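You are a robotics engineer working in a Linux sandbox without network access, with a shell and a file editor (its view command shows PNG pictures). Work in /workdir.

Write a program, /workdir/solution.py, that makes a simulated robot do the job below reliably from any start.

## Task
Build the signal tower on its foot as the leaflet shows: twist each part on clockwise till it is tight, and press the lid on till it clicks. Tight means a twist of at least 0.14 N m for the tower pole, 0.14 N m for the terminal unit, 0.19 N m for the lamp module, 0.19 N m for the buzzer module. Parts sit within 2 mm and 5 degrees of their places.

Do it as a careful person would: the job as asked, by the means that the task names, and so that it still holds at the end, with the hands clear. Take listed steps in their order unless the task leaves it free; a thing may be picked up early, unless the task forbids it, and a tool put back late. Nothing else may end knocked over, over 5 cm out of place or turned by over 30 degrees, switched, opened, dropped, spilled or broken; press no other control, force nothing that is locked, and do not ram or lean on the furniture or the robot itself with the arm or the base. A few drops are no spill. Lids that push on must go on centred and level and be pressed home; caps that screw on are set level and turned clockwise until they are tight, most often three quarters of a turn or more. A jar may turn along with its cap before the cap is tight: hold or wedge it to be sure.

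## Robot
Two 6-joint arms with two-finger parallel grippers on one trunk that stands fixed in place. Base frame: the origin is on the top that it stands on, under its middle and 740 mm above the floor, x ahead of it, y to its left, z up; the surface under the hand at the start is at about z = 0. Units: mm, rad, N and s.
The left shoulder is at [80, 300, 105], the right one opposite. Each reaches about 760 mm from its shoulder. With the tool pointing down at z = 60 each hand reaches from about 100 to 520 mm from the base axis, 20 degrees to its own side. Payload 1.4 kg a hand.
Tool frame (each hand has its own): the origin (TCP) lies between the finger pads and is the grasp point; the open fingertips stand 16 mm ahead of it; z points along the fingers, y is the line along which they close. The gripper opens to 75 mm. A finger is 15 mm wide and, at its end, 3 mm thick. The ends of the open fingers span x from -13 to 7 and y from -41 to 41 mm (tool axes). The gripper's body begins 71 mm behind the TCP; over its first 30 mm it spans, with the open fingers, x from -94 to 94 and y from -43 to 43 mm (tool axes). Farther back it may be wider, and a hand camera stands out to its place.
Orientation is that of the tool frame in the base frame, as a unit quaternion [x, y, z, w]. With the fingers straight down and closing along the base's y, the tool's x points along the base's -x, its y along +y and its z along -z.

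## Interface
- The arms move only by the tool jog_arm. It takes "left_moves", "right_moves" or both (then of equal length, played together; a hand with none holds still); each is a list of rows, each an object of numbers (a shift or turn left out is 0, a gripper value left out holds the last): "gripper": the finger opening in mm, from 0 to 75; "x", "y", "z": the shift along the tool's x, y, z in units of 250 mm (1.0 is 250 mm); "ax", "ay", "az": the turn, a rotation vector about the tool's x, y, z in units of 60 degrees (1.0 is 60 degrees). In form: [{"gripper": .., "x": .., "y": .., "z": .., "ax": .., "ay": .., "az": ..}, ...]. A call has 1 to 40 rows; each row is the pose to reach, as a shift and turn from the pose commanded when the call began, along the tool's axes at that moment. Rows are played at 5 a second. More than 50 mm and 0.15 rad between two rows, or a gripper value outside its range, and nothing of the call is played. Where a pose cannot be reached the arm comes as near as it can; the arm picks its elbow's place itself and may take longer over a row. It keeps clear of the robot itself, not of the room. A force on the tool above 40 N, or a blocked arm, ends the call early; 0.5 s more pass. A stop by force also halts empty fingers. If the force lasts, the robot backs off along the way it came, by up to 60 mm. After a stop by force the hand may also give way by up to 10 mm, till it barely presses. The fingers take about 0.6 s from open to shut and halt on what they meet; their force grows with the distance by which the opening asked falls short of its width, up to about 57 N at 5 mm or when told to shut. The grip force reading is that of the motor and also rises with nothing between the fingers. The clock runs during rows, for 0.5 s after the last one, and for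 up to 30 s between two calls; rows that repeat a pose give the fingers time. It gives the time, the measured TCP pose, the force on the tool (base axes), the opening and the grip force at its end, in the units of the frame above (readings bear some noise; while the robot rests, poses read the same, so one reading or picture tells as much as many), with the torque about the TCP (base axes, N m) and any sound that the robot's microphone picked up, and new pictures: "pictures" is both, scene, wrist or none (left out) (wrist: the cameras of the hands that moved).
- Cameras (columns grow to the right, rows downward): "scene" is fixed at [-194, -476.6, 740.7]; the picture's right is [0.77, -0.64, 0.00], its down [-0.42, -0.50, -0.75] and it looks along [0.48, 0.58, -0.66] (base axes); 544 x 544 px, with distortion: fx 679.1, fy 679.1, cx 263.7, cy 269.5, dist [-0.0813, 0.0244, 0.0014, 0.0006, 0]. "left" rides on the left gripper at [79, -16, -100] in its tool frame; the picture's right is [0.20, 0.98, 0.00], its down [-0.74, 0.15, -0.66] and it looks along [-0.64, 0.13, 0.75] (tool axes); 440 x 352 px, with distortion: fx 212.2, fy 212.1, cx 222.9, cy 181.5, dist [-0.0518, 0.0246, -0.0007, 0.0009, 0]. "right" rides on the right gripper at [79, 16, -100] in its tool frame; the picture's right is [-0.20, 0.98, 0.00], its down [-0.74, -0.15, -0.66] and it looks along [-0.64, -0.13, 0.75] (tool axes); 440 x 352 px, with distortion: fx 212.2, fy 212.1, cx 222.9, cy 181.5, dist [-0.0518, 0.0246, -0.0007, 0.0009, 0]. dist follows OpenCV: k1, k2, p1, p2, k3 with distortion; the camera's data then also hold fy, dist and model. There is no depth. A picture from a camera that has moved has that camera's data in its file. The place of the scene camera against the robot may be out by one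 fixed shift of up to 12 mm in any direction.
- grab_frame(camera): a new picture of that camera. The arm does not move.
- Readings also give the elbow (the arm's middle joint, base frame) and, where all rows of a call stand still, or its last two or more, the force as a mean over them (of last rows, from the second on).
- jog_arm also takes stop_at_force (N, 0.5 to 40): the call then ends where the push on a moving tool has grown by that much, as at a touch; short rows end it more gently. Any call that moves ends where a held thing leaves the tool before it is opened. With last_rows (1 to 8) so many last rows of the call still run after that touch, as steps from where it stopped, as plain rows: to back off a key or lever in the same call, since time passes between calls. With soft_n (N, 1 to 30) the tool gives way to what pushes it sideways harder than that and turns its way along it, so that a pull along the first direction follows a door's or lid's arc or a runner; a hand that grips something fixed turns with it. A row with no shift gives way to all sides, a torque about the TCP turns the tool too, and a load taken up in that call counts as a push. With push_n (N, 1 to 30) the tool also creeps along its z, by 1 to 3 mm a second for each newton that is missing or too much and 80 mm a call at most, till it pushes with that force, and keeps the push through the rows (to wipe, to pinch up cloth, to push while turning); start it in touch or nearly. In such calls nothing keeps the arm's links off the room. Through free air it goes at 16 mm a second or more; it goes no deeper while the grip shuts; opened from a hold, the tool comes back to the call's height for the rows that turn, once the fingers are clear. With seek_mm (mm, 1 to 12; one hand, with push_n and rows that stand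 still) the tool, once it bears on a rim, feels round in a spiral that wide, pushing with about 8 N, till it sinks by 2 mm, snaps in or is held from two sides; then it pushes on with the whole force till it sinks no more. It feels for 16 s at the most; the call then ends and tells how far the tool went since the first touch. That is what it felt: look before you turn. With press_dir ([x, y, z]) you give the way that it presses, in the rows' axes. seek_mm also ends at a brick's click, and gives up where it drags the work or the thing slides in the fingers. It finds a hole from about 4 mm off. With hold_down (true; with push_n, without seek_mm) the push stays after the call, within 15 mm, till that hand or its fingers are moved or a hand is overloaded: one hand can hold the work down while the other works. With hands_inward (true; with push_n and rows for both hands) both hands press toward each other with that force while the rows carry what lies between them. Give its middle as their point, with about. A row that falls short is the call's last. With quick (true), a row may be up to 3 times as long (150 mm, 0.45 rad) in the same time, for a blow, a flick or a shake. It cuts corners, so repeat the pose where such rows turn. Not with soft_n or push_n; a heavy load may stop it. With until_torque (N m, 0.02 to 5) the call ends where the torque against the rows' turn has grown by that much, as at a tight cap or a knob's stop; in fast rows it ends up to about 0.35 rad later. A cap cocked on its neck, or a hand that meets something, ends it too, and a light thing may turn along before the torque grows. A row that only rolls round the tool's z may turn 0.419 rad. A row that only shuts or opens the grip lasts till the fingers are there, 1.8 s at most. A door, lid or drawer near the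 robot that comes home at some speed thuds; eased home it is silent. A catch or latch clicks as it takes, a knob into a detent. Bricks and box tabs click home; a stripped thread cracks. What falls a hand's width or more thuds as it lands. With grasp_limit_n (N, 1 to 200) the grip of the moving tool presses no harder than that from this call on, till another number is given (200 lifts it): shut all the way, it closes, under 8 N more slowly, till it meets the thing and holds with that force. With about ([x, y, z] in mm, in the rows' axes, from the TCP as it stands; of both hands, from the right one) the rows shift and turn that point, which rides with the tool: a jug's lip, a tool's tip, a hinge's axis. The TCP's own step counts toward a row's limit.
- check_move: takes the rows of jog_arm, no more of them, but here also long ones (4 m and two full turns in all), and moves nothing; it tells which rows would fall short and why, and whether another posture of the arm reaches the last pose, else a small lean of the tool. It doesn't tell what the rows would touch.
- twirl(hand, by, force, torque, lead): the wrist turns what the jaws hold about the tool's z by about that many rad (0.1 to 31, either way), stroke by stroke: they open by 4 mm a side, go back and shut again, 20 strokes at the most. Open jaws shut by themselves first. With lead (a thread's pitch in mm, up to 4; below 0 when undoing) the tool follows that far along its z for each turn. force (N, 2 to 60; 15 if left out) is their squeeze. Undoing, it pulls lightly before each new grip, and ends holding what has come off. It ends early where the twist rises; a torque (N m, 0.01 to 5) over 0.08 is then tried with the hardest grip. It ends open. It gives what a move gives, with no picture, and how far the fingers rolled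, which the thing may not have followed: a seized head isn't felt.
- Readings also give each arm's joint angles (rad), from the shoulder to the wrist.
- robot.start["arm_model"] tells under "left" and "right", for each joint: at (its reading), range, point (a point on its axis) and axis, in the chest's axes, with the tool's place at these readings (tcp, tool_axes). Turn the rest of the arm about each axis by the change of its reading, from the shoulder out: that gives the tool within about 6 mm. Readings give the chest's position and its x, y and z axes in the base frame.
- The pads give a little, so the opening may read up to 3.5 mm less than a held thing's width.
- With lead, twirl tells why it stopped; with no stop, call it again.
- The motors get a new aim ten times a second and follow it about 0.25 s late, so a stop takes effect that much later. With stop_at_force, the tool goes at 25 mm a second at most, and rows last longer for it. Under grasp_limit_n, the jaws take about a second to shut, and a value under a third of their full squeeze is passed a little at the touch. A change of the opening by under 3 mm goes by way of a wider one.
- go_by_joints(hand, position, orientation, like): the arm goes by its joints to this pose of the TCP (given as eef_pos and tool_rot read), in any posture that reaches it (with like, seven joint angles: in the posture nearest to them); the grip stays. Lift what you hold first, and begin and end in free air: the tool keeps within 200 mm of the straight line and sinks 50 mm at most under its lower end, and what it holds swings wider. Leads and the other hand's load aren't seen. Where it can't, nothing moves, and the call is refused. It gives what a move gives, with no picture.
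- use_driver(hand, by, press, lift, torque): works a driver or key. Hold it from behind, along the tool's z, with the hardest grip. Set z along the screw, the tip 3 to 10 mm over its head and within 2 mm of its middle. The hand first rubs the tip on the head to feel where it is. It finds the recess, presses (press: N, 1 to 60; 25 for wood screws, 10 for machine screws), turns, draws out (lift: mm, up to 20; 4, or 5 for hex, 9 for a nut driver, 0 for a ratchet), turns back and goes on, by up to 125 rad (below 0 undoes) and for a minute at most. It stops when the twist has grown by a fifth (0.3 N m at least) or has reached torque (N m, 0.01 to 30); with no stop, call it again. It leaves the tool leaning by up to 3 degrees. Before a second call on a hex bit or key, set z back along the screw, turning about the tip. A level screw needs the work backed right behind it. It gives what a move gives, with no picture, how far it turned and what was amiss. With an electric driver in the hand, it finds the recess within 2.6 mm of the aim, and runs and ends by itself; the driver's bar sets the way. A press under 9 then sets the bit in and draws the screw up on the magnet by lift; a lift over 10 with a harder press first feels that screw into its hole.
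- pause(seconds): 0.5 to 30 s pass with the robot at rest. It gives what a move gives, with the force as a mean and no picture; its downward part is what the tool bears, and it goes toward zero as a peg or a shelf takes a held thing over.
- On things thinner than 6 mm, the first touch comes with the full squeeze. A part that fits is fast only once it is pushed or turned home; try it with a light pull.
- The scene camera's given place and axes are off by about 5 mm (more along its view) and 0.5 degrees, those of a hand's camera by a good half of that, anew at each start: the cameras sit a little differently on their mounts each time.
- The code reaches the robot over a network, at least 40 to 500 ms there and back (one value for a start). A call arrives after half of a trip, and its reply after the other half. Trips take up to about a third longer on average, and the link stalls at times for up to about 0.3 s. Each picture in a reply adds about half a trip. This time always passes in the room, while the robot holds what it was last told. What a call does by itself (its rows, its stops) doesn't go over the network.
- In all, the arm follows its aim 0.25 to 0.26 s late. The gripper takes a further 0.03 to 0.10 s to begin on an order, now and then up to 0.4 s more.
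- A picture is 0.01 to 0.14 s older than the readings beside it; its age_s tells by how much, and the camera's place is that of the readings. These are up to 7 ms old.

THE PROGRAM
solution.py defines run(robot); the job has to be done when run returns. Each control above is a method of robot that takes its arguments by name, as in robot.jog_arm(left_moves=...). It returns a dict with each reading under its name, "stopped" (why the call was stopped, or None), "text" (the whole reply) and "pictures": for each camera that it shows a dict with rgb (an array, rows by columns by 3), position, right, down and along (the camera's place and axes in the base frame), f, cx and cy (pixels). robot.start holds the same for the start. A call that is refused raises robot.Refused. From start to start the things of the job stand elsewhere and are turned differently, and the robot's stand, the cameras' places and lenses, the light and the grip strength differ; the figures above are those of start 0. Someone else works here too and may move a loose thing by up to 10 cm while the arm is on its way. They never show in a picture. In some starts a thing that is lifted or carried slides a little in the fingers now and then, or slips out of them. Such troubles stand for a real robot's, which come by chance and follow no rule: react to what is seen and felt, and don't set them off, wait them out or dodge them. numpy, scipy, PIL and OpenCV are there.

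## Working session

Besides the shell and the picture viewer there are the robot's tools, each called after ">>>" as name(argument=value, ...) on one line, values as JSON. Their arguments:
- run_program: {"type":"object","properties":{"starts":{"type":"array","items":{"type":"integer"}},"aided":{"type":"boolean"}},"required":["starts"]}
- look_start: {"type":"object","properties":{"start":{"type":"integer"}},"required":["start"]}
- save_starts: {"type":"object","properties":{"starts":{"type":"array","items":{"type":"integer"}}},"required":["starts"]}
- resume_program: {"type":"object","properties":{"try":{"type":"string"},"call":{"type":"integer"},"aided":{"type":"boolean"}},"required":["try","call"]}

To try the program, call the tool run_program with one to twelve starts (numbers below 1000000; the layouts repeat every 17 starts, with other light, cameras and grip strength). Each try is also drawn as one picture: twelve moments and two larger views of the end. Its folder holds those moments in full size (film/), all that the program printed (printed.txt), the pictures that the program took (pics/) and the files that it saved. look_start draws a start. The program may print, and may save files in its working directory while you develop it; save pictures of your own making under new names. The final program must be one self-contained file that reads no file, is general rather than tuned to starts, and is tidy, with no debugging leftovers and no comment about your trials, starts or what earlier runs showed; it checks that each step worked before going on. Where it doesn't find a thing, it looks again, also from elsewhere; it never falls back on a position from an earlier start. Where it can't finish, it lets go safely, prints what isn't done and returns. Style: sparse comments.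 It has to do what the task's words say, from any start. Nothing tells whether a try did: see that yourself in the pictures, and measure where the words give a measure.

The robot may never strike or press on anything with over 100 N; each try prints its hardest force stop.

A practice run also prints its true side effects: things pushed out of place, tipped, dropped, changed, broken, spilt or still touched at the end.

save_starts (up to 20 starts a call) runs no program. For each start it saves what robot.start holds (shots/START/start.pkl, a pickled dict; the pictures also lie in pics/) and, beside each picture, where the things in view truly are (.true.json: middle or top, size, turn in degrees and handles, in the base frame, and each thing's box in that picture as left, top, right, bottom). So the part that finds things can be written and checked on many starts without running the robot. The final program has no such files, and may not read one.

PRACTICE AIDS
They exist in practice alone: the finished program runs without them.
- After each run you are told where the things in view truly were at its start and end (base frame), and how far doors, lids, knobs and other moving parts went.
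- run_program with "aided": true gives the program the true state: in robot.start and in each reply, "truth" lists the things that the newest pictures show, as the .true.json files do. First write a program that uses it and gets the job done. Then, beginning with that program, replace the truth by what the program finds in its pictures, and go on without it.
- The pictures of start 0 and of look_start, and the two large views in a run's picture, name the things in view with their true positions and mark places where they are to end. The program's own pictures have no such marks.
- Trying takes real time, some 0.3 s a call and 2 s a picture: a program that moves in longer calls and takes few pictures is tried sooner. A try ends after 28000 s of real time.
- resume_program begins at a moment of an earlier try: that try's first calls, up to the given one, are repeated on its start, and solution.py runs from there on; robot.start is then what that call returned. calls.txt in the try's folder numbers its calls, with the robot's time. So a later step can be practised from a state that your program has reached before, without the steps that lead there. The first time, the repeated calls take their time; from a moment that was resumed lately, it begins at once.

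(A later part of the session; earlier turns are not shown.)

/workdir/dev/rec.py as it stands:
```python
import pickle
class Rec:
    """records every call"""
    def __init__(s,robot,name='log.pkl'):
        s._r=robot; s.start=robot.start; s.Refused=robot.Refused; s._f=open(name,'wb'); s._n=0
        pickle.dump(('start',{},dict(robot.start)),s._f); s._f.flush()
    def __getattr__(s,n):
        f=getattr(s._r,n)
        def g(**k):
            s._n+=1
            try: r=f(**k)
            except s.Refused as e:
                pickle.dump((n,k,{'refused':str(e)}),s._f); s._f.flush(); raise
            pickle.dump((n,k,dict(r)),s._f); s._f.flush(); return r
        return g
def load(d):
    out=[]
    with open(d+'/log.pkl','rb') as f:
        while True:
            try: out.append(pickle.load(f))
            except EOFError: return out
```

View /workdir/runs/046_start109/film.png

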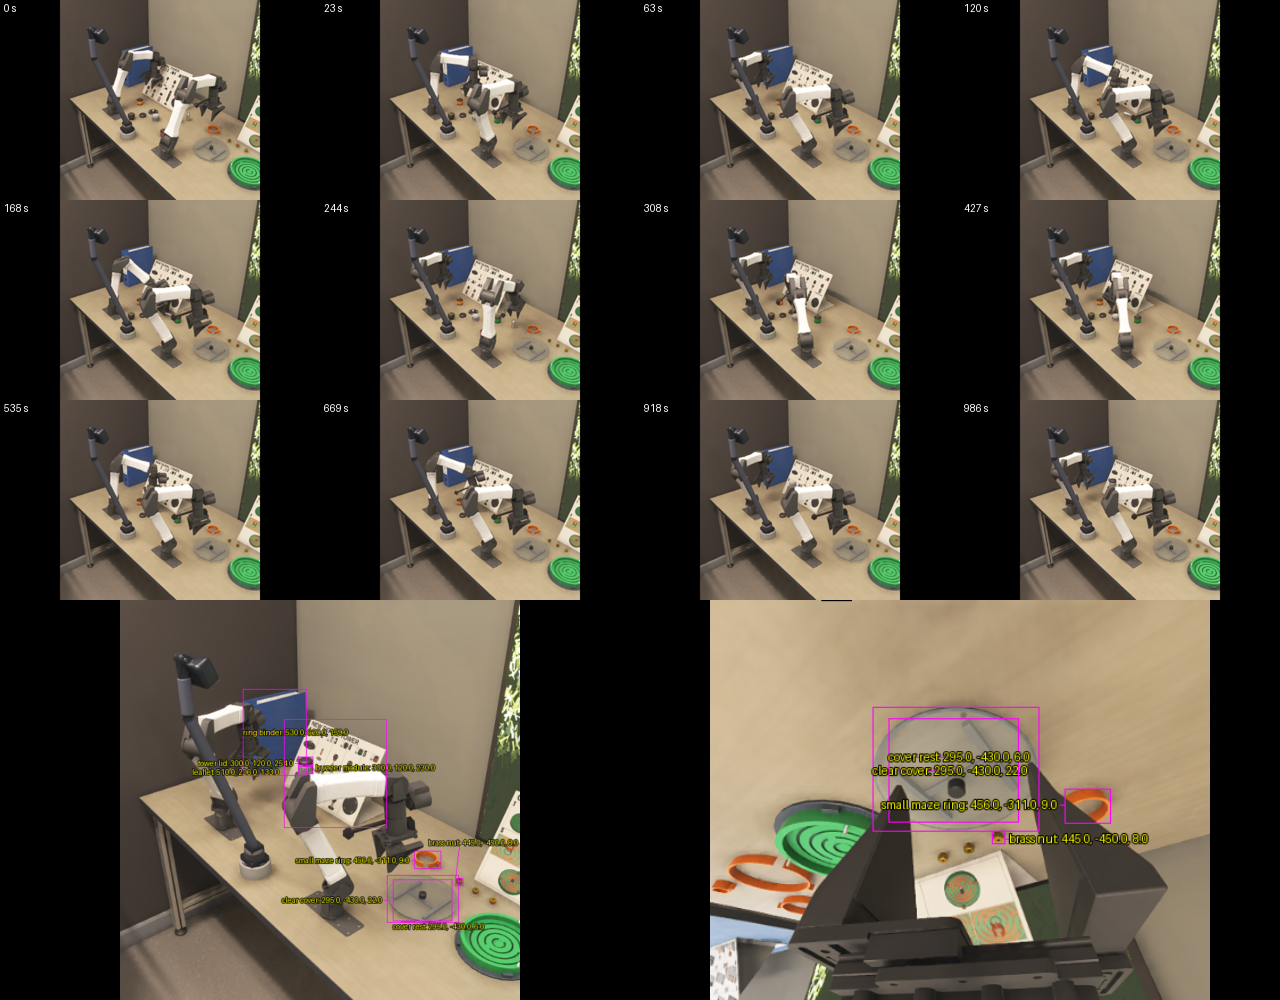

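```bash
cd /workdir; ls runs/046_start109 runs/046_start109/film; cat runs/046_start109/printed.txt; sed -n 1,5p runs/046_start109/calls.txt | cut -c1-300; grep -c . runs/046_start109/calls.txt
```

```text
runs/046_start109:
calls.txt
film
film.png
pics
printed.txt
solution.py

runs/046_start109/film:
00_0s.png
01_23s.png
02_63s.png
03_120s.png
04_168s.png
05_244s.png
06_308s.png
07_427s.png
08_535s.png
09_669s.png
10_918s.png
11_986s.png
pole: stopped in row 24 (left hand): the held thing left the tool; the commanded pose is now the measured one
The tower is built.
1 1.1 s go_by_joints
2 3.1 s jog_arm
3 3.9 s go_by_joints
4 5.9 s jog_arm
5 7.5 s jog_arm
558
```

```bash
cd /workdir; ls runs/046_start109/pics | tail -12; rm -f dev/v.png; python3 - <<'E'
import glob,cv2,numpy as np
t=[]
for d in sorted(glob.glob('runs/046_*')):
    f=sorted(glob.glob(d+'/pics/*.png'))
    im=cv2.imread(f[-4]); im=cv2.resize(im,(440,352)); cv2.putText(im,d[-3:]+' '+f[-4].split('/')[-1],(5,20),0,.6,(255,255,255),2); t.append(im)
cv2.imwrite('dev/v.png',np.vstack([np.hstack(t[i:i+4]) for i in (0,4,8)]))
E
```

```text
575_right.json
575_right.png
583_right.json
583_right.png
591_right.json
591_right.png
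600_right.json
600_right.png
602_right.json
602_right.png
605_right.json
605_right.png
```

View /workdir/dev/v.png

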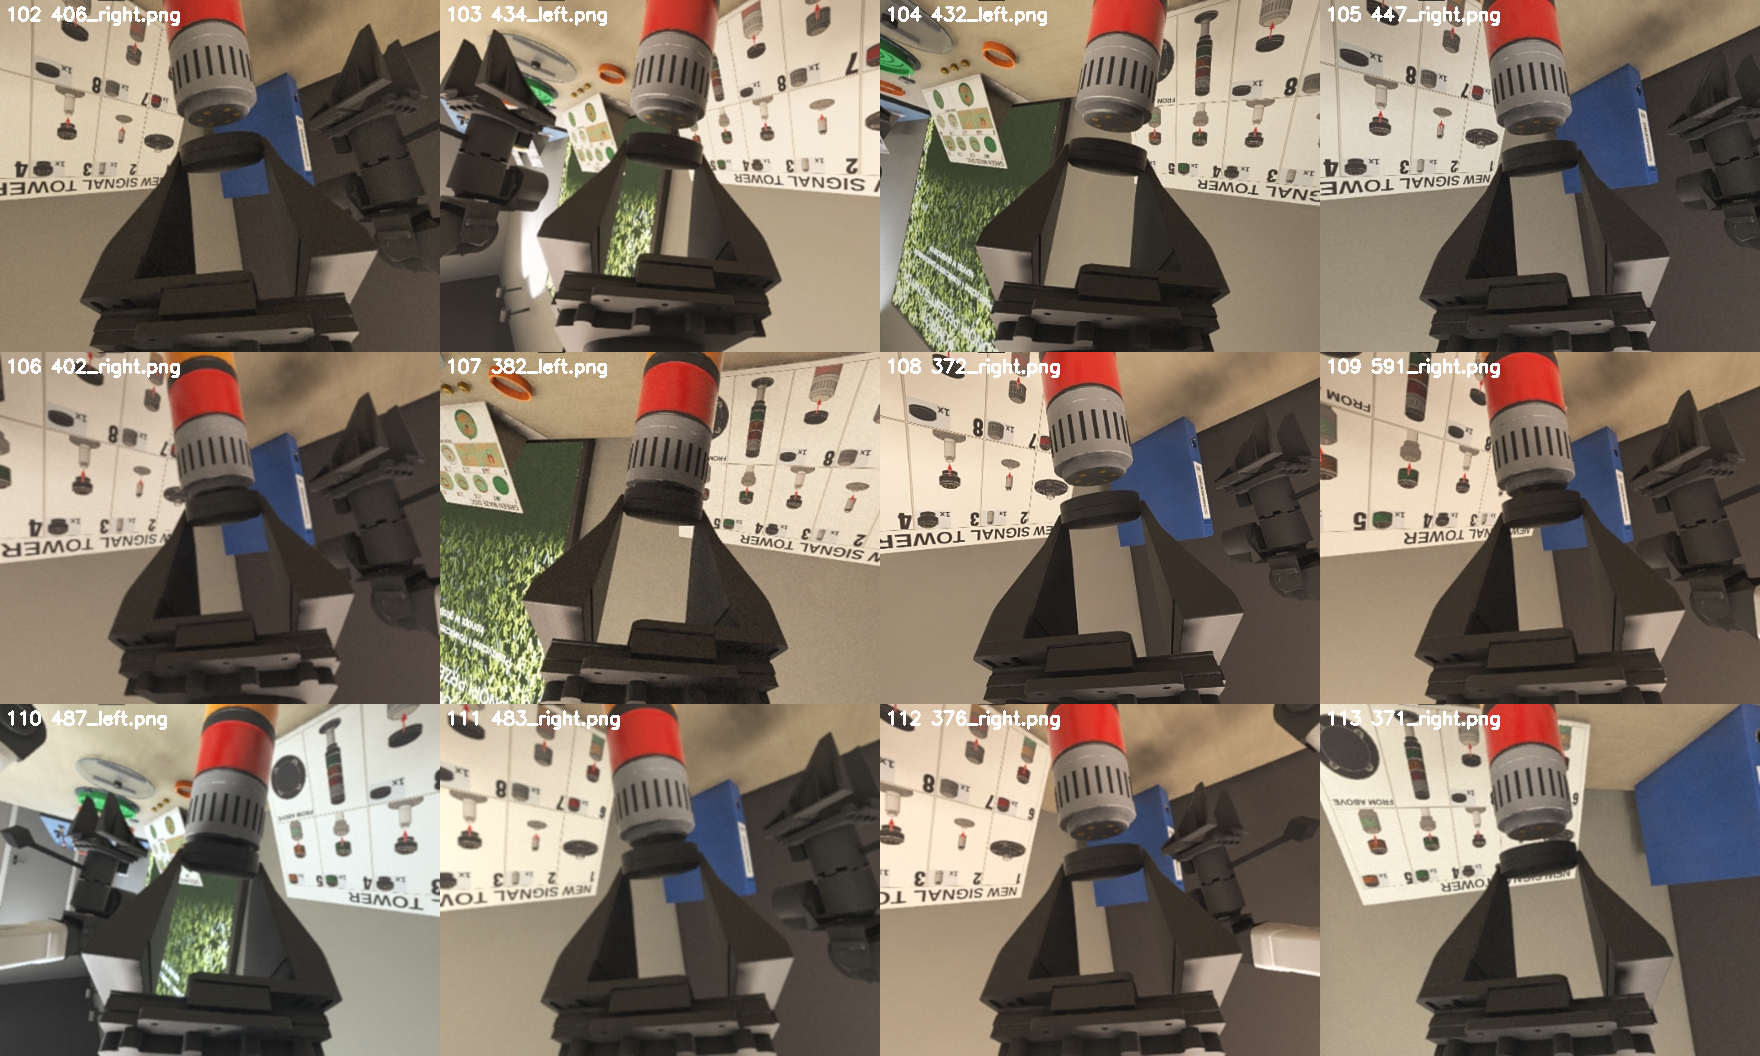

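```bash
cd /workdir; rm -f dev/v.png; python3 - <<'E'
import glob,cv2,numpy as np
t=[]
for d in sorted(glob.glob('runs/046_*')):
    fs=sorted(glob.glob(d+'/pics/*.png'))[-34:]
    def sc(f):
        im=cv2.imread(f)[:180,150:300].astype(float)+12; b,g,r=np.log(im).transpose(2,0,1)
        return min(((g-r>.15)&(g-b>.2)).sum(),((r-g>.3)&(r-g<.8)&(g-b>.75)).sum(),((r-g>.9)).sum())
    f=max(fs,key=sc)
    im=cv2.imread(f); im=cv2.resize(im,(440,352)); cv2.putText(im,d[-3:]+' '+f.split('/')[-1],(5,340),0,.6,(255,255,255),2); t.append(im)
cv2.imwrite('dev/v.png',np.vstack([np.hstack(t[i:i+4]) for i in (0,4,8)]))
E
```

```text
(no output)
```

View /workdir/dev/v.png

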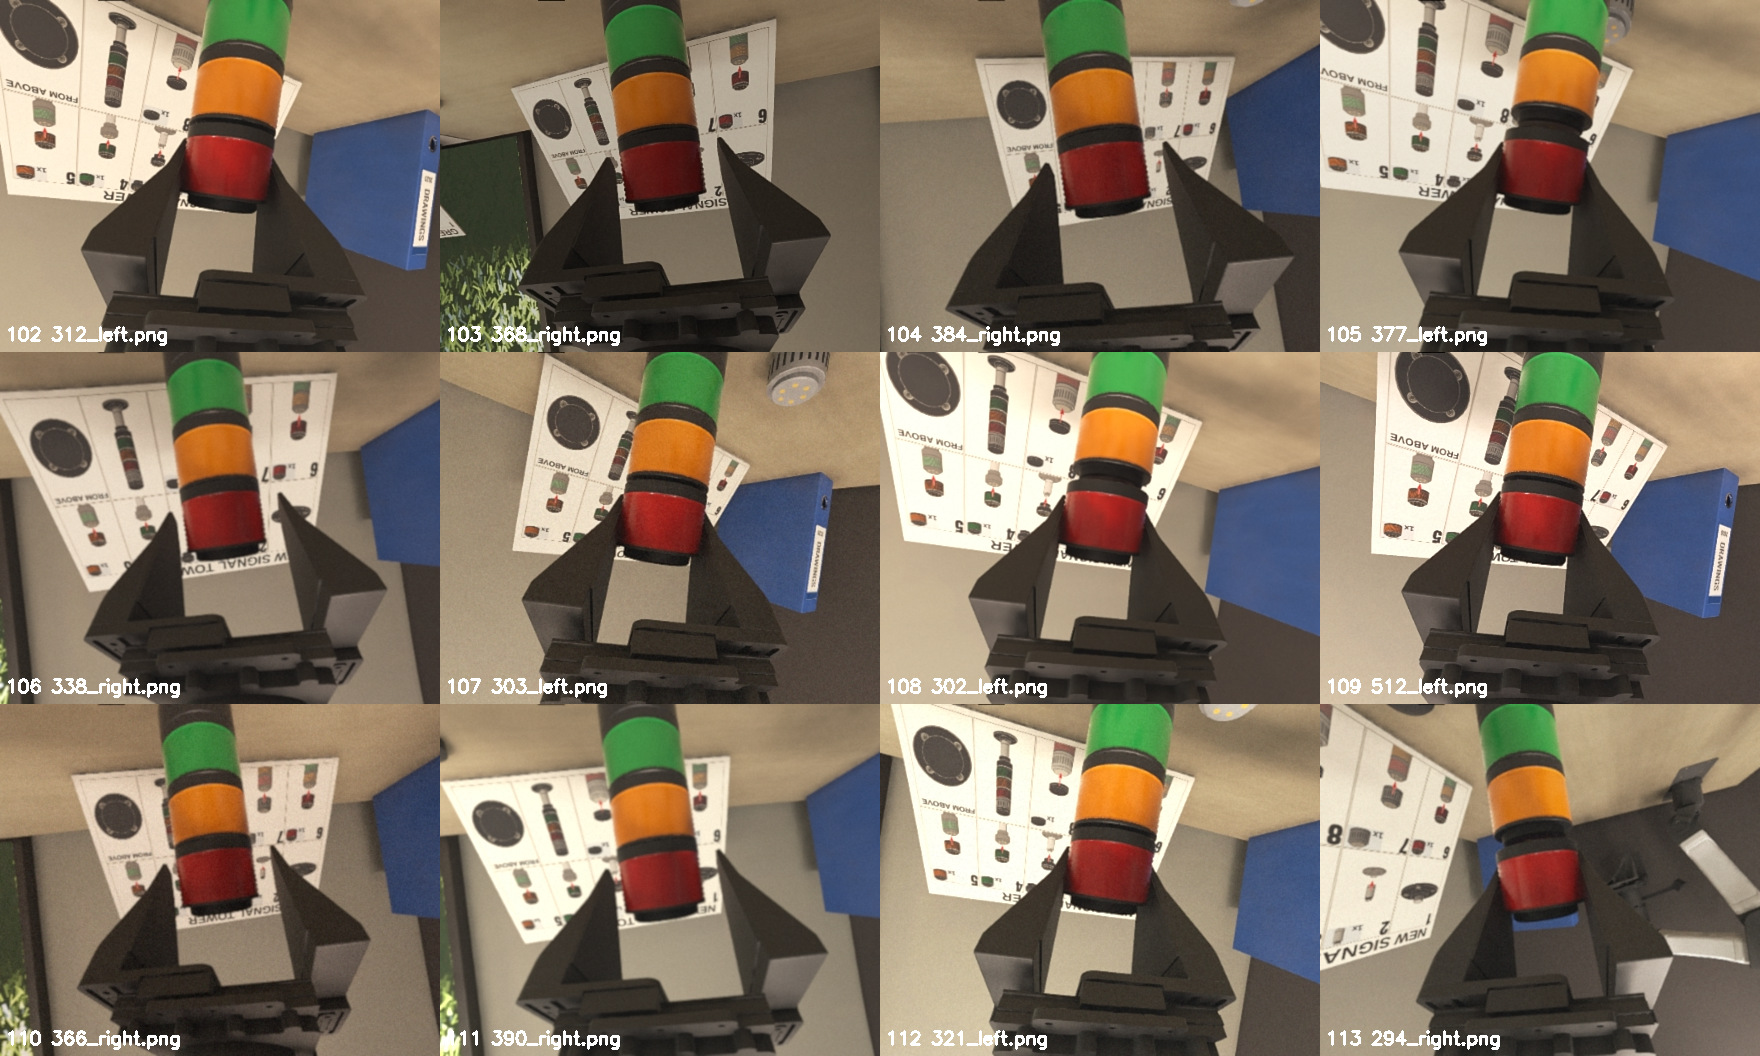

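```bash
cd /workdir; cat dev/hooks.py | head -70; grep -h "stroke\|  step" runs/043_start52/notes.txt | cut -c1-170 | tail -32
```

```text
# ---- development hooks ----
import sys, time, pickle, traceback
sys.path.insert(0, '/workdir/dev')
from rec import Rec
np.set_printoptions(suppress=True, linewidth=220, precision=2)
_out, _robot = sys.stdout, None
def note(*a, picture=None, **k):
    if picture and _robot: _dump(a[0], _robot._b, _robot._b._name, picture, **k)
    print(f'[{_robot._n if _robot else 0}]', *a, file=_out, flush=True)
def truth(b, name):
    T = b.arm.reply.get('truth') or []
    key = {'pole': 'tower pole', 'lid': 'tower lid', 'buzzer': 'buzzer module'}.get(name, 'lamp module' if 'lamp' in name else name)
    T = [t for t in T if t['name'] == key]
    if not T: return ''
    t = min(T, key=lambda t: norm(t['centre'] - b.arm.tool(b.arm.q)[0]))
    return f"| true {t['centre']} yaw {t['yaw']} tilt {t['tilt']}"
_run = run
def run(robot):
    global _out, _robot, print
    _out, _robot = open('notes.txt', 'w'), Rec(robot)
    import builtins
    def print(*a, **k):
        builtins.print(*a, **k)
        if 'file' not in k: builtins.print('>>>', *a, file=_out, flush=True)
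    _run(_robot)
import copy, os
def _dump(kind, b, name, picture, **k):
    if _robot is None: return
    a = copy.copy(picture.arm); a.robot = a.reply = a.held = a.other = None
    p = copy.copy(picture); p.arm = a.__dict__; p.image = None
    T = lambda t: t and (t.shape, t.origin, t.axis)
    with open('fits.pkl', 'ab') as f:
        pickle.dump((kind, _robot._n, name, p.__dict__, {n: T(t) for n, t in k.items()}, {n: T(t) for n, t in b.known.items()}, truth(b, name), b.arm.reply.get('truth')), f)
_follow = Builder.follow
def _f(self, name, picture, *a, **k):
    before = self.arm.held.out_of(*picture.tool)
    try: return _follow(self, name, picture, *a, **k)
    finally: _dump('follow', self, name, picture, before=before, after=self.arm.held and self.arm.held.out_of(*picture.tool))
Builder.follow = _f
_look = Arm.look
def _l(self):
    p = _look(self)
    if getattr(_robot, '_b', None) and _robot._b.known: _dump('look', _robot._b, _robot._b._name, p)
    return p
Arm.look = _l
_mount = Builder.mount
def _m(self, name, *a, **k):
    self._name = name
    if _robot: _robot._b = self
    return _mount(self, name, *a, **k)
Builder.mount = _m
[174] stroke False T 0.08 F [-0.5, -4.1, 1.7] 5.55 48.8 | true [300.0, -80.0, 89.0] yaw 10.0 tilt 0
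[180] stroke False T 0.07 F [-1.8, -3.1, 2.1] 8.3 48.8 | true [300.0, -80.0, 88.0] yaw -147.0 tilt 0
[186] stroke False T 0.07 F [0.1, -2.7, 1.8] 11.05 48.8 | true [300.0, -80.0, 87.0] yaw 56.0 tilt 0
[192] stroke False T 0.03 F [-1.6, -3.3, 2.8] 13.8 48.8 | true [300.0, -80.0, 87.0] yaw -101.0 tilt 0
[198] stroke False T 0.13 F [-0.6, -2.7, 1.5] 16.55 48.8 | true [300.0, -80.0, 86.0] yaw 103.0 tilt 0
[204] stroke False T 0.05 F [-2.5, -3.7, 3.2] 18.4 48.8 | true [300.0, -80.0, 86.0] yaw -1.0 tilt 0
[205] stroke False T 0.08 F [-3.5, -3.2, 3.7] 18.75 48.8 | true [300.0, -80.0, 86.0] yaw -21.0 tilt 0
[206] stroke False T 0.24 F [-1.4, -4.3, 2.9] 19.1 48.8 | true [300.0, -80.0, 85.0] yaw -41.0 tilt 0
[207]   step T 0.26 F [-2.7, -3.4, -0.4] 19.14 48.8 | true [300.0, -80.0, 85.0] yaw -44.0 tilt 0
[208]   step T 0.3 F [-1.1, -2.8, 0.9] 19.17 48.8 | true [300.0, -80.0, 85.0] yaw -45.0 tilt 0
[209]   step T 0.31 F [-1.2, -2.7, 0.7] 19.2 48.8 | true [300.0, -80.0, 85.0] yaw -47.0 tilt 0
[210]   step T 0.29 F [-2.8, -3.4, 1.3] 19.23 48.8 | true [300.0, -80.0, 85.0] yaw -49.0 tilt 0
[211]   step T 0.58 F [-2.2, -4.7, 0.1] 19.26 48.8 | true [300.0, -80.0, 85.0] yaw -50.0 tilt 0
[236] stroke False T 0.08 F [2.9, 1.1, 5.6] 0.35 48.8 | true [300.0, -80.0, 123.0] yaw 127.0 tilt 0
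[237] stroke False T 0.11 F [-1.9, -2.4, 1.5] 1.1 48.8 | true [300.0, -80.0, 122.0] yaw 85.0 tilt 0
[238] stroke False T 0.27 F [-2.9, -5.0, 1.2] 1.45 48.8 | true [300.0, -80.0, 122.0] yaw 65.0 tilt 0
[239] stroke True T 0.14 F [0.3, 0.3, 1.1] 1.6 48.8 | true [300.0, -80.0, 122.0] yaw 57.0 tilt 0
[241]   step T 0.71 F [-1.9, -6.3, -0.6] 1.64 48.8 | true [300.0, -80.0, 122.0] yaw 57.0 tilt 0
[275] stroke False T 0.07 F [0.3, -5.1, 4.2] 0.35 48.8 | true [300.0, -80.0, 159.0] yaw -124.0 tilt 0
[276] stroke False T 0.09 F [-2.6, 2.6, -1.4] 1.1 48.8 | true [300.0, -80.0, 158.0] yaw -166.0 tilt 0
[277] stroke False T 0.3 F [-4.9, 3.1, -1.6] 1.5 48.8 | true [300.0, -80.0, 158.0] yaw 171.0 tilt 0
[278] stroke True T 0.21 F [0.1, -1.1, 1.5] 1.6 48.8 | true [300.0, -80.0, 158.0] yaw 166.0 tilt 0
[280]   step T 0.73 F [-6.1, 1.6, -3.4] 1.64 48.8 | true [300.0, -80.0, 158.0] yaw 166.0 tilt 0
[317] stroke False T 0.08 F [2.6, 0.4, 3.8] 0.35 48.8 | true [300.0, -80.0, 196.0] yaw 116.0 tilt 0
[318] stroke False T 0.09 F [-1.8, -2.7, -0.7] 1.1 48.8 | true [301.0, -80.0, 195.0] yaw 74.0 tilt 0
[319] stroke False T 0.22 F [-1.7, -2.5, 0.2] 1.45 48.8 | true [300.0, -80.0, 194.0] yaw 54.0 tilt 0
[320] stroke True T 0.25 F [0.9, -0.3, -0.2] 1.6 48.8 | true [300.0, -79.0, 194.0] yaw 45.0 tilt 0
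[322]   step T 0.96 F [0.9, -5.2, -2.7] 1.64 48.8 | true [300.0, -79.0, 194.0] yaw 45.0 tilt 0
[350] stroke False T 0.06 F [1.0, -4.2, 5.2] 0.35 48.4 | true [300.0, -80.0, 232.0] yaw -23.0 tilt 0
[351] stroke False T 0.08 F [-2.8, 3.7, -2.8] 1.1 48.4 | true [299.0, -80.0, 231.0] yaw -66.0 tilt 0
[352] stroke False T 0.25 F [-5.6, 2.9, -3.3] 1.45 48.8 | true [300.0, -80.0, 230.0] yaw -86.0 tilt 0
[362] stroke False T 0.7 F [-0.9, -5.7, 5.1] 1.75 48.8 | true [300.0, -80.0, 230.0] yaw -94.0 tilt 0
```

```bash
cd /workdir; cat runs/045_start65/printed.txt | cut -c1-160; grep -v "route\|stroke\|  step\|tower \|offset\|follow" runs/045_start65/notes.txt | cut -c1-230 | tail -42
```

```text
pole: FORCED DROP
terminal unit: FORCED DROP
terminal unit: it is not where it was
terminal unit: it is not where it was
terminal unit: it is not where it was
terminal unit: it is nowhere to be seen
terminal unit: it is not where it was
Not done: terminal unit, green lamp, amber lamp, red lamp, buzzer, lid
[204] search terminal unit 163 [(0.14, [629.0, -367.0]), (0.13, [457.0, -401.0]), (0.1, [456.0, -402.0])]
[204] identify terminal unit [(0.18, [299.0, 63.0, 87.0], [-0.0, 0.0, 1.0])]
[209] search terminal unit 162 [(0.14, [631.0, -384.0]), (0.13, [457.0, -401.0]), (0.11, [548.0, -181.0])]
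[214] search terminal unit 163 [(0.1, [653.0, -407.0]), (0.09, [412.0, -347.0]), (0.09, [460.0, 168.0])]
[214] identify terminal unit [(0.21, [653.0, -407.0, 21.0], [-0.0, 0.0, 1.0]), (0.07, [299.0, 63.0, 87.0], [-0.0, 0.0, 1.0])]
[218] search terminal unit 163 [(0.1, [409.0, -349.0]), (0.1, [655.0, -446.0]), (0.1, [513.0, -129.0])]
[222] search terminal unit 166 [(0.12, [508.0, -157.0]), (0.1, [655.0, -454.0]), (0.09, [512.0, -118.0])]
[222] identify terminal unit [(0.07, [299.0, 63.0, 87.0], [0.0, 0.0, 1.0])]
[227] search terminal unit 166 [(0.11, [655.0, -454.0]), (0.09, [512.0, -118.0]), (0.09, [508.0, -109.0])]
[232] search terminal unit 166 [(0.13, [653.0, -456.0]), (0.09, [512.0, -118.0]), (0.09, [508.0, -109.0])]
[232] identify terminal unit [(0.19, [653.0, -456.0, 21.0], [-0.0, 0.0, 1.0]), (0.07, [299.0, 63.0, 87.0], [0.0, 0.0, 1.0])]
[237] search terminal unit 166 [(0.09, [460.0, 168.0]), (0.09, [439.0, -527.0]), (0.09, [512.0, -118.0])]
[241] search terminal unit 166 [(0.09, [460.0, 169.0]), (0.09, [439.0, -527.0]), (0.09, [456.0, -523.0])]
[241] identify terminal unit [(0.6, [460.0, 169.0, 21.0], [0.0, 0.0, -1.0]), (0.07, [299.0, 63.0, 87.0], [0.0, 0.0, 1.0])]
[241] rescue terminal unit left [-2.3   4.21  0.  ]
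[243] locate terminal unit 0.48 [-3.   0.1  0.4] [0.01 0.01 0.  ] -0.0 | true [459.0, 178.0, 21.0] yaw -131.0 tilt 180
[245] locate terminal unit 0.0 False False False | true [459.0, 178.0, 21.0] yaw -131.0 tilt 180
>>> terminal unit: it is not where it was
[252] search terminal unit 158 [(0.13, [641.0, 516.0]), (0.11, [488.0, 4.0]), (0.11, [418.0, 523.0])]
[256] search terminal unit 159 [(0.11, [488.0, 4.0]), (0.11, [418.0, 523.0]), (0.1, [453.0, -25.0])]
[256] identify terminal unit [(0.01, [299.0, 63.0, 87.0], [-0.0, 0.0, 1.0])]
[260] search terminal unit 164 [(0.09, [487.0, -437.0]), (0.09, [307.0, -324.0]), (0.08, [343.0, 525.0])]
[265] search terminal unit 163 [(0.14, [631.0, -395.0]), (0.1, [307.0, -426.0]), (0.1, [325.0, -382.0])]
[265] identify terminal unit [(0.06, [299.0, 63.0, 87.0], [-0.0, -0.0, 1.0])]
[269] search terminal unit 165 [(0.14, [631.0, -395.0]), (0.12, [267.0, -426.0]), (0.11, [275.0, -413.0])]
[273] search terminal unit 163 [(0.12, [267.0, -426.0]), (0.11, [275.0, -413.0]), (0.1, [291.0, -415.0])]
[273] identify terminal unit [(0.06, [299.0, 63.0, 87.0], [-0.0, -0.0, 1.0])]
[278] search terminal unit 168 [(0.12, [267.0, -426.0]), (0.11, [275.0, -413.0]), (0.1, [291.0, -415.0])]
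[283] search terminal unit 169 [(0.09, [468.0, -513.0]), (0.09, [23.0, -153.0]), (0.09, [463.0, -520.0])]
[283] identify terminal unit [(0.06, [299.0, 63.0, 87.0], [-0.0, -0.0, 1.0])]
[288] search terminal unit 169 [(0.09, [468.0, -513.0]), (0.09, [23.0, -153.0]), (0.09, [463.0, -520.0])]
[293] search terminal unit 168 [(0.1, [408.0, -587.0]), (0.09, [413.0, -591.0]), (0.09, [399.0, -583.0])]
[293] identify terminal unit [(0.17, [419.0, -515.0, 25.0], [0.9, 0.3, 0.4]), (0.17, [447.0, -513.0, 25.0], [-1.0, 0.0, 0.0]), (0.16, [421.0, -513.0, 25.0], [0.9, -0.0, 0.4])]
>>> terminal unit: it is nowhere to be seen
[301] search terminal unit 165 [(0.31, [460.0, 168.0]), (0.24, [461.0, 152.0]), (0.23, [450.0, 151.0])]
[305] search terminal unit 170 [(0.32, [460.0, 167.0]), (0.23, [459.0, 191.0]), (0.23, [461.0, 149.0])]
[305] identify terminal unit [(0.54, [460.0, 167.0, 21.0], [0.0, 0.0, -1.0]), (0.42, [454.0, 169.0, 25.0], [0.8, -0.6, 0.0]), (0.37, [452.0, 173.0, 25.0], [-0.3, -0.9, 0.4])]
[305] rescue terminal unit left [-2.3   3.46  0.  ]
[307] locate terminal unit 0.48 [-1.1  2.  -0.3] [0. 0. 0.] -0.0 | true [459.0, 178.0, 21.0] yaw -131.0 tilt 180
[309] locate terminal unit 0.0 False False False | true [459.0, 178.0, 21.0] yaw -131.0 tilt 180
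>>> terminal unit: it is not where it was
>>> Not done: terminal unit, green lamp, amber lamp, red lamp, buzzer, lid
```

```bash
cd /workdir; rm -f dev/v.png; cat dev/fits.py | head -40; python3 dev/fits.py 045_start65 look 243 245 307 309
```

```text
import sys,glob,pickle; sys.path.insert(0,'/workdir/dev')
import sol; from sol import *; from mont import mont
def fits(pat,kind=None):
    for d in sorted(glob.glob('/workdir/runs/'+pat+'/fits.pkl')):
      with open(d,'rb') as f:
        while True:
            try: k,n,name,pd,T,known,tr,TT=pickle.load(f)
            except EOFError: break
            if kind and k!=kind: continue
            p=Picture.__new__(Picture); p.__dict__=pd; a=Arm.__new__(Arm); a.__dict__=pd['arm']; p.arm=a; p.image=p.lens['rgb'].astype(np.float32)
            yield dict(kind=k,n=n,name=name,p=p,known={n:Thing(*t) for n,t in known.items()},truth=tr,TT=TT,run=d.split('/')[-2],**{n:t and Thing(*t) for n,t in T.items()})
def draw(p,things,sc=2,crop=None,cols=((0,255,255),(255,0,255),(255,255,0))):
    im=cv2.resize(p.lens['rgb'][:,:,::-1],None,fx=sc,fy=sc,interpolation=cv2.INTER_CUBIC)
    for t,c in zip(things,list(cols)+[(0,255,0)]*10):
        if t is None: continue
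        for u in p.project(p.edges(t)[0]): cv2.circle(im,tuple(((u+.5)*sc-.5).round().astype(int)),1 if sc>2 else 0,c,-1)
    if crop: im=im[int(crop[0]*sc):int(crop[1]*sc),int(crop[2]*sc):int(crop[3]*sc)]
    return im[::-1,::-1].copy()
if __name__=='__main__':
    want=list(map(int,sys.argv[3:])); F=[f for f in fits(sys.argv[1],sys.argv[2]) if f['n'] in want]
    if sys.argv[2]=='follow': mont([draw(f['p'],[f['after'],None,f['known']['foot']],2.2,(20,260,130,310)) for f in F],4,'/workdir/dev/v.png',1,[f['n'] for f in F])
    else: mont([draw(f['p'],list(f['known'].values()),1.25) for f in F],3,'/workdir/dev/v.png',1,[f['n'] for f in F])
```

View /workdir/dev/v.png

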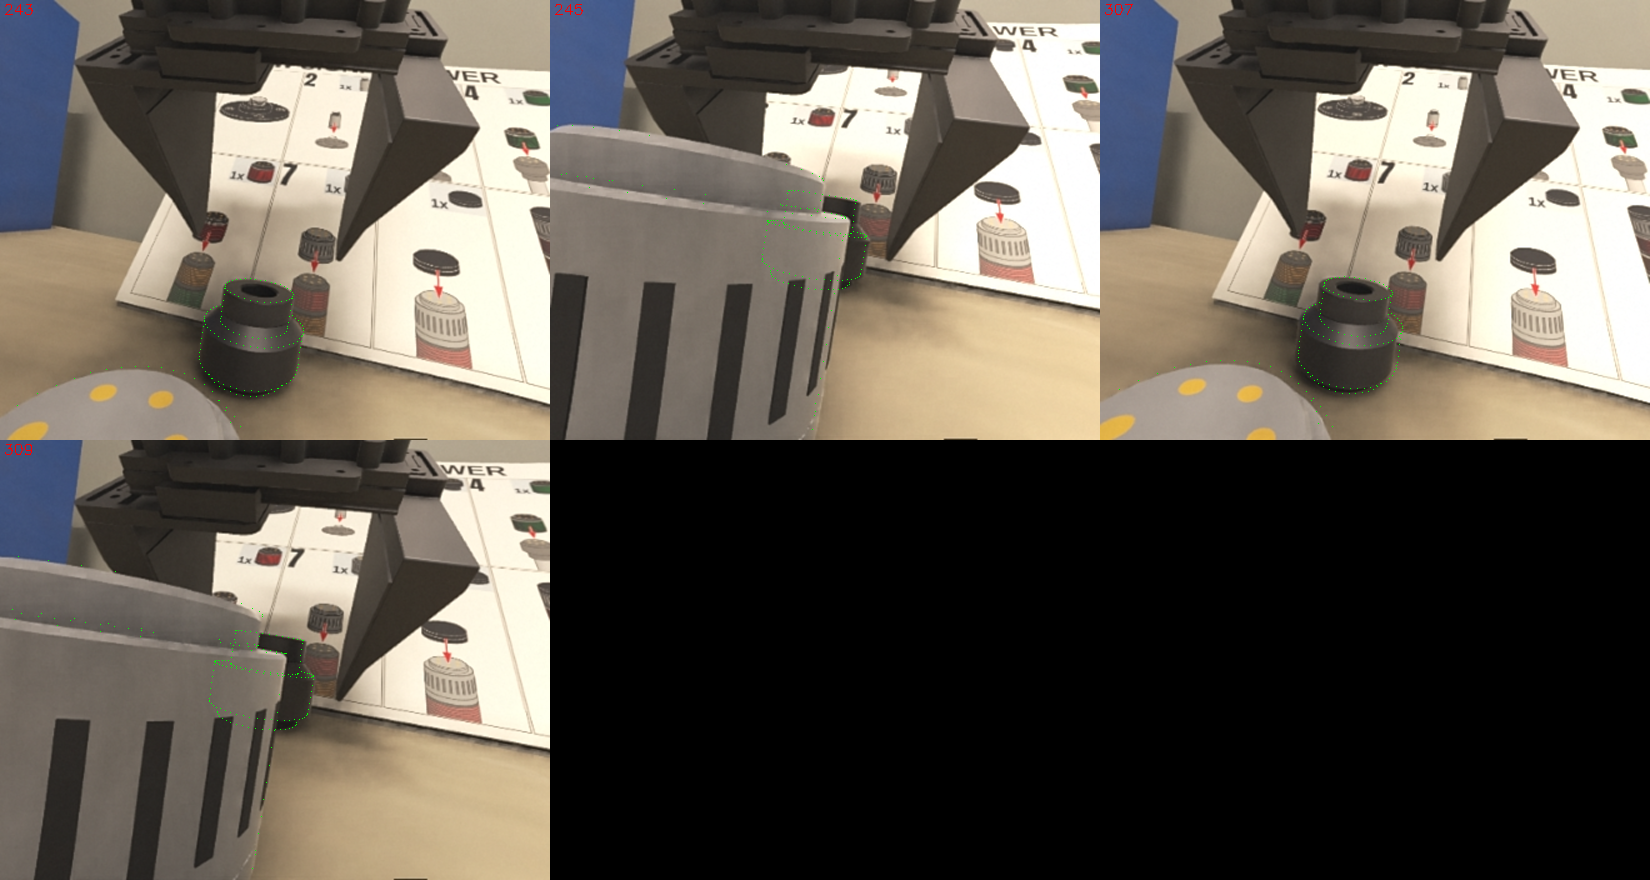

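```bash
cd /workdir; cat runs/045_start71/printed.txt | cut -c1-160; grep -v "route\|stroke\|  step\|tower \|offset\|follow\|search" runs/045_start71/notes.txt | cut -c1-230 | tail -42; cat dev/c5.py; ls /tmp/sv_* | wc -l
```

```text
pole: FORCED DROP
pole: the fingers missed it
pole: it has been moved
pole: it has been moved
pole: the fingers missed it
pole: it has been moved
Not done: pole, terminal unit, green lamp, amber lamp, red lamp, buzzer, lid
[38] known {'green lamp': [256.0, -117.0], 'amber lamp': [297.0, 291.0], 'red lamp': [120.0, -72.0], 'foot': [302.0, 19.0], 'lid': [257.0, 144.0], 'buzzer': [374.0, 83.0], 'terminal unit': [185.0, 53.0], 'pole': [192.0, -194.0]}
[38] plan pole 2.7 right [ 0.14  0.1  -0.1 ] [ 2.56  2.84 -1.06] None
[40] locate pole 0.31 [ 2.2  0.1 -0.3] [ 0.  0. -0.] 1.0 | true [191.0, -192.0, 30.0] yaw 122.0 tilt 0
[42] locate pole 0.38 [-0.9  0.3  0.8] [ 0.   -0.01 -0.  ] 1.0 | true [191.0, -192.0, 30.0] yaw 122.0 tilt 0
[54] dropped pole 11 34 [ 240.95 -154.53  118.01] | true [207.0, -206.0, 13.0] yaw 154.0 tilt 90
>>> pole: FORCED DROP
[66] identify pole [(0.48, [211.0, -199.0, 12.0], [0.4, 0.9, 0.0]), (0.47, [207.0, -207.0, 12.0], [-0.4, -0.9, 0.0]), (0.24, [215.0, -201.0, 12.0], [0.7, 0.7, 0.0])]
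[66] forced ends 1.6661287827261646 [-3.  0. 10.]
[68] locate pole 0.27 [ 0.1 -1.4  1.6] [ 0.01 -0.    0.02] -1.0 | true [207.0, -206.0, 13.0] yaw 154.0 tilt 90
[70] locate pole 0.27 [1.9 0.5 0.5] [-0.01  0.    0.03] -1.0 | true [207.0, -206.0, 13.0] yaw 154.0 tilt 90
>>> pole: the fingers missed it
[90] identify pole [(0.4, [250.0, -207.0, 29.0], [0.0, 0.0, -1.0]), (0.39, [250.0, -207.0, 29.0], [-0.0, -0.0, 1.0]), (0.33, [264.0, -195.0, 12.0], [-0.7, 0.7, 0.0])]
[100] identify pole [(0.44, [259.0, -201.0, 29.0], [0.0, 0.0, -1.0]), (0.42, [251.0, -207.0, 29.0], [-0.0, -0.0, 1.0]), (0.34, [267.0, -205.0, 12.0], [0.0, -1.0, 0.0])]
[100] rescue pole left [-2.16  0.1   1.18]
[103] locate pole 0.24 [ -2.9 -14.1   1. ] [0. 0. 0.] 0.0 | true [207.0, -206.0, 13.0] yaw 154.0 tilt 90
>>> pole: it has been moved
[106] rescue pole right [-2.16  0.38  0.29]
[109] locate pole 0.23 [-12.9  12.9  -0.3] [0. 0. 0.] 0.0 | true [207.0, -206.0, 13.0] yaw 154.0 tilt 90
>>> pole: it has been moved
[112] rescue pole right [-3.    0.12 -1.18]
[114] locate pole 0.47 [ 4.3 -5.  -0.3] [ 0.01 -0.    0.  ] 0.0 | true [207.0, -206.0, 13.0] yaw 154.0 tilt 90
[116] locate pole 0.32 [-0.2 -2.7 -0.4] [-0.  0.  0.] 0.0 | true [207.0, -206.0, 13.0] yaw 154.0 tilt 90
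>>> pole: the fingers missed it
[136] identify pole [(0.07, [302.0, 19.0, 46.0], [-0.0, 0.0, 1.0])]
[146] identify pole [(0.32, [451.0, -566.0, 12.0], [-0.4, 0.9, 0.0]), (0.3, [461.0, -556.0, 12.0], [-0.9, 0.4, 0.0]), (0.27, [445.0, -566.0, 12.0], [0.0, 1.0, 0.0])]
[155] identify pole [(0.18, [414.0, 58.0, 29.0], [0.0, -0.0, 1.0]), (0.04, [302.0, 19.0, 46.0], [0.0, 0.0, 1.0])]
[164] identify pole [(0.26, [455.0, -566.0, 12.0], [0.4, -0.9, 0.0]), (0.25, [461.0, -564.0, 12.0], [-0.7, 0.7, 0.0]), (0.25, [463.0, -564.0, 12.0], [0.9, -0.4, 0.0])]
[174] identify pole [(0.53, [209.0, -207.0, 12.0], [-0.4, -0.9, 0.0]), (0.44, [213.0, -199.0, 12.0], [0.4, 0.9, 0.0]), (0.31, [213.0, -211.0, 12.0], [-0.7, -0.7, 0.0])]
[174] rescue pole right [-1.71  5.56 -3.14]
[176] locate pole 0.29 [-1.  -0.6 -2. ] [-0.    0.   -0.04] 1.0 | true [207.0, -206.0, 13.0] yaw 154.0 tilt 90
[178] locate pole 0.33 [ 2.8  3.2 -3.4] [ 0.03 -0.01 -0.11] 1.0 | true [207.0, -206.0, 13.0] yaw 154.0 tilt 90
>>> pole: it has been moved
>>> Not done: pole, terminal unit, green lamp, amber lamp, red lamp, buzzer, lid

_set_on = Builder.set_on
def _s(b, name, arc):
    if name in b._todo:
        b._todo.remove(name); arm = b.arm; rng = b._rng
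        b.rest(arm.other)
        goal = arm.holding(arm.held, b.seat(name), arc.spin, HOVER)
        path = subdivide(np.r_[[arm.q], b.table.route(arm, goal, arm.gap)], .7)
        k = int(rng.uniform(0, .9) * len(path)) + 1
        if k > 1: arm.move(path[1:k])
        arm.play(list(path[k:k + 3]) or [None], min(75, width(arm.held) + 6)); arm.play([None] * 10); arm.grip(0)
        note('dropped', name, k, len(path), arm.tool(arm.q)[0], truth(b, name))
        raise Mishap('FORCED DROP')
    return _set_on(b, name, arc)
Builder.set_on = _s
_init = Builder.__init__
def _i(b, robot):
    _init(b, robot); b._rng = np.random.default_rng(int(abs(robot.start['left_eef_pos'][0]) * 10))
    b._todo = list(b._rng.choice(list(PARTS), 4, replace=False))
Builder.__init__ = _i
_rescue = Builder.plan_rescue
def _r(b, name, shake):
    thing = b.known[name]
    if abs(thing.axis[2]) < .5 and name not in b.__dict__.setdefault('_ends', []):
        b._ends.append(name)
        pick = cheapest([b.best_pick(name, thing, arm, grip_by_ends(name, side, deep)) for arm in b.arms for side in (1, -1) for deep in (b._rng.choice([0, 10]),)])
        note('forced ends', pick.cost, pick.grip.middle)
        if np.isfinite(pick.cost): return pick
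    return _rescue(b, name, shake)
Builder.plan_rescue = _r
_insist = Builder.insist
Builder.insist = lambda b, name, step, attempts=6: _insist(b, name, step, attempts)
SEARCH_POINTS = SEARCH_POINTS[1:3] + SEARCH_POINTS[6:8]
47
```

```bash
cd /workdir; cat dev/lg.py; python3 dev/lg.py 045_start71 69 78 pole | cut -c1-200; rm -f dev/v.png; python3 dev/fits.py 045_start71 look 68 70 103 114 116 176 178
```

```text
import sys,glob; sys.path.insert(0,'/workdir/dev')
from rec import load
import numpy as np
L=load(glob.glob('/workdir/runs/'+sys.argv[1])[0]); a,b=int(sys.argv[2]),int(sys.argv[3]); key=sys.argv[4] if len(sys.argv)>4 else None
for i in range(a,min(b+1,len(L))):
    n,k,r=L[i]
    side='left' if 'left_moves' in k or k.get('hand')=='left' else 'right'
    rows=k.get(side+'_moves',[])
    if 'refused' in r: print(i,n,r); continue
    T=[(t['centre'],t['tilt']) for t in r.get('truth',[]) if key and key in t['name']]
    print(i,n[:3],side[0],len(rows),'t',r['time_s'],r[side+'_eef_pos'],'gap',r[side+'_finger_gap'],'F',np.round(r[side+'_force']).tolist(),r.get('heard') or '',(r['stopped'] or '')[:60],T)
    if 'out of reach' in r['text']: print('    ',[l for l in r['text'].splitlines() if 'reach' in l], np.round(r[side+'_joint angles'],2))
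69 jog r 4 t 168.6 [203.7, -198.0, 50.0] gap 74.6 F [1.0, -1.0, 11.0]   [([207.0, -206.0, 13.0], 90)]
70 jog r 1 t 169.6 [203.6, -197.5, 50.0] gap 74.6 F [1.0, -1.0, 11.0]   [([207.0, -206.0, 13.0], 90)]
71 jog r 3 t 171.2 [203.7, -196.3, 49.3] gap 74.2 F [0.0, -3.0, 16.0]   [([207.0, -206.0, 13.0], 90)]
72 jog r 2 t 172.4 [203.7, -195.9, 49.1] gap 74.2 F [1.0, -5.0, 20.0]   [([207.0, -206.0, 13.0], 90)]
73 jog r 2 t 173.6 [203.5, -195.5, 49.2] gap 74.2 F [1.0, -4.0, 20.0]   [([207.0, -206.0, 13.0], 90)]
74 jog r 2 t 174.8 [203.3, -195.4, 49.2] gap 74.6 F [3.0, -5.0, 19.0]   [([207.0, -206.0, 13.0], 90)]
75 jog r 2 t 176.0 [203.2, -195.2, 49.2] gap 74.6 F [3.0, -5.0, 19.0]   [([207.0, -206.0, 13.0], 90)]
76 jog r 2 t 177.3 [203.2, -195.1, 49.3] gap 74.6 F [4.0, -5.0, 20.0]   [([207.0, -206.0, 13.0], 90)]
77 jog r 2 t 178.5 [203.1, -195.0, 49.2] gap 74.2 F [1.0, -5.0, 19.0]   [([207.0, -206.0, 13.0], 90)]
78 jog r 3 t 184.7 [205.7, -183.2, 50.7] gap 0.0 F [2.0, 2.0, 20.0]   [([207.0, -206.0, 13.0], 90)]
```

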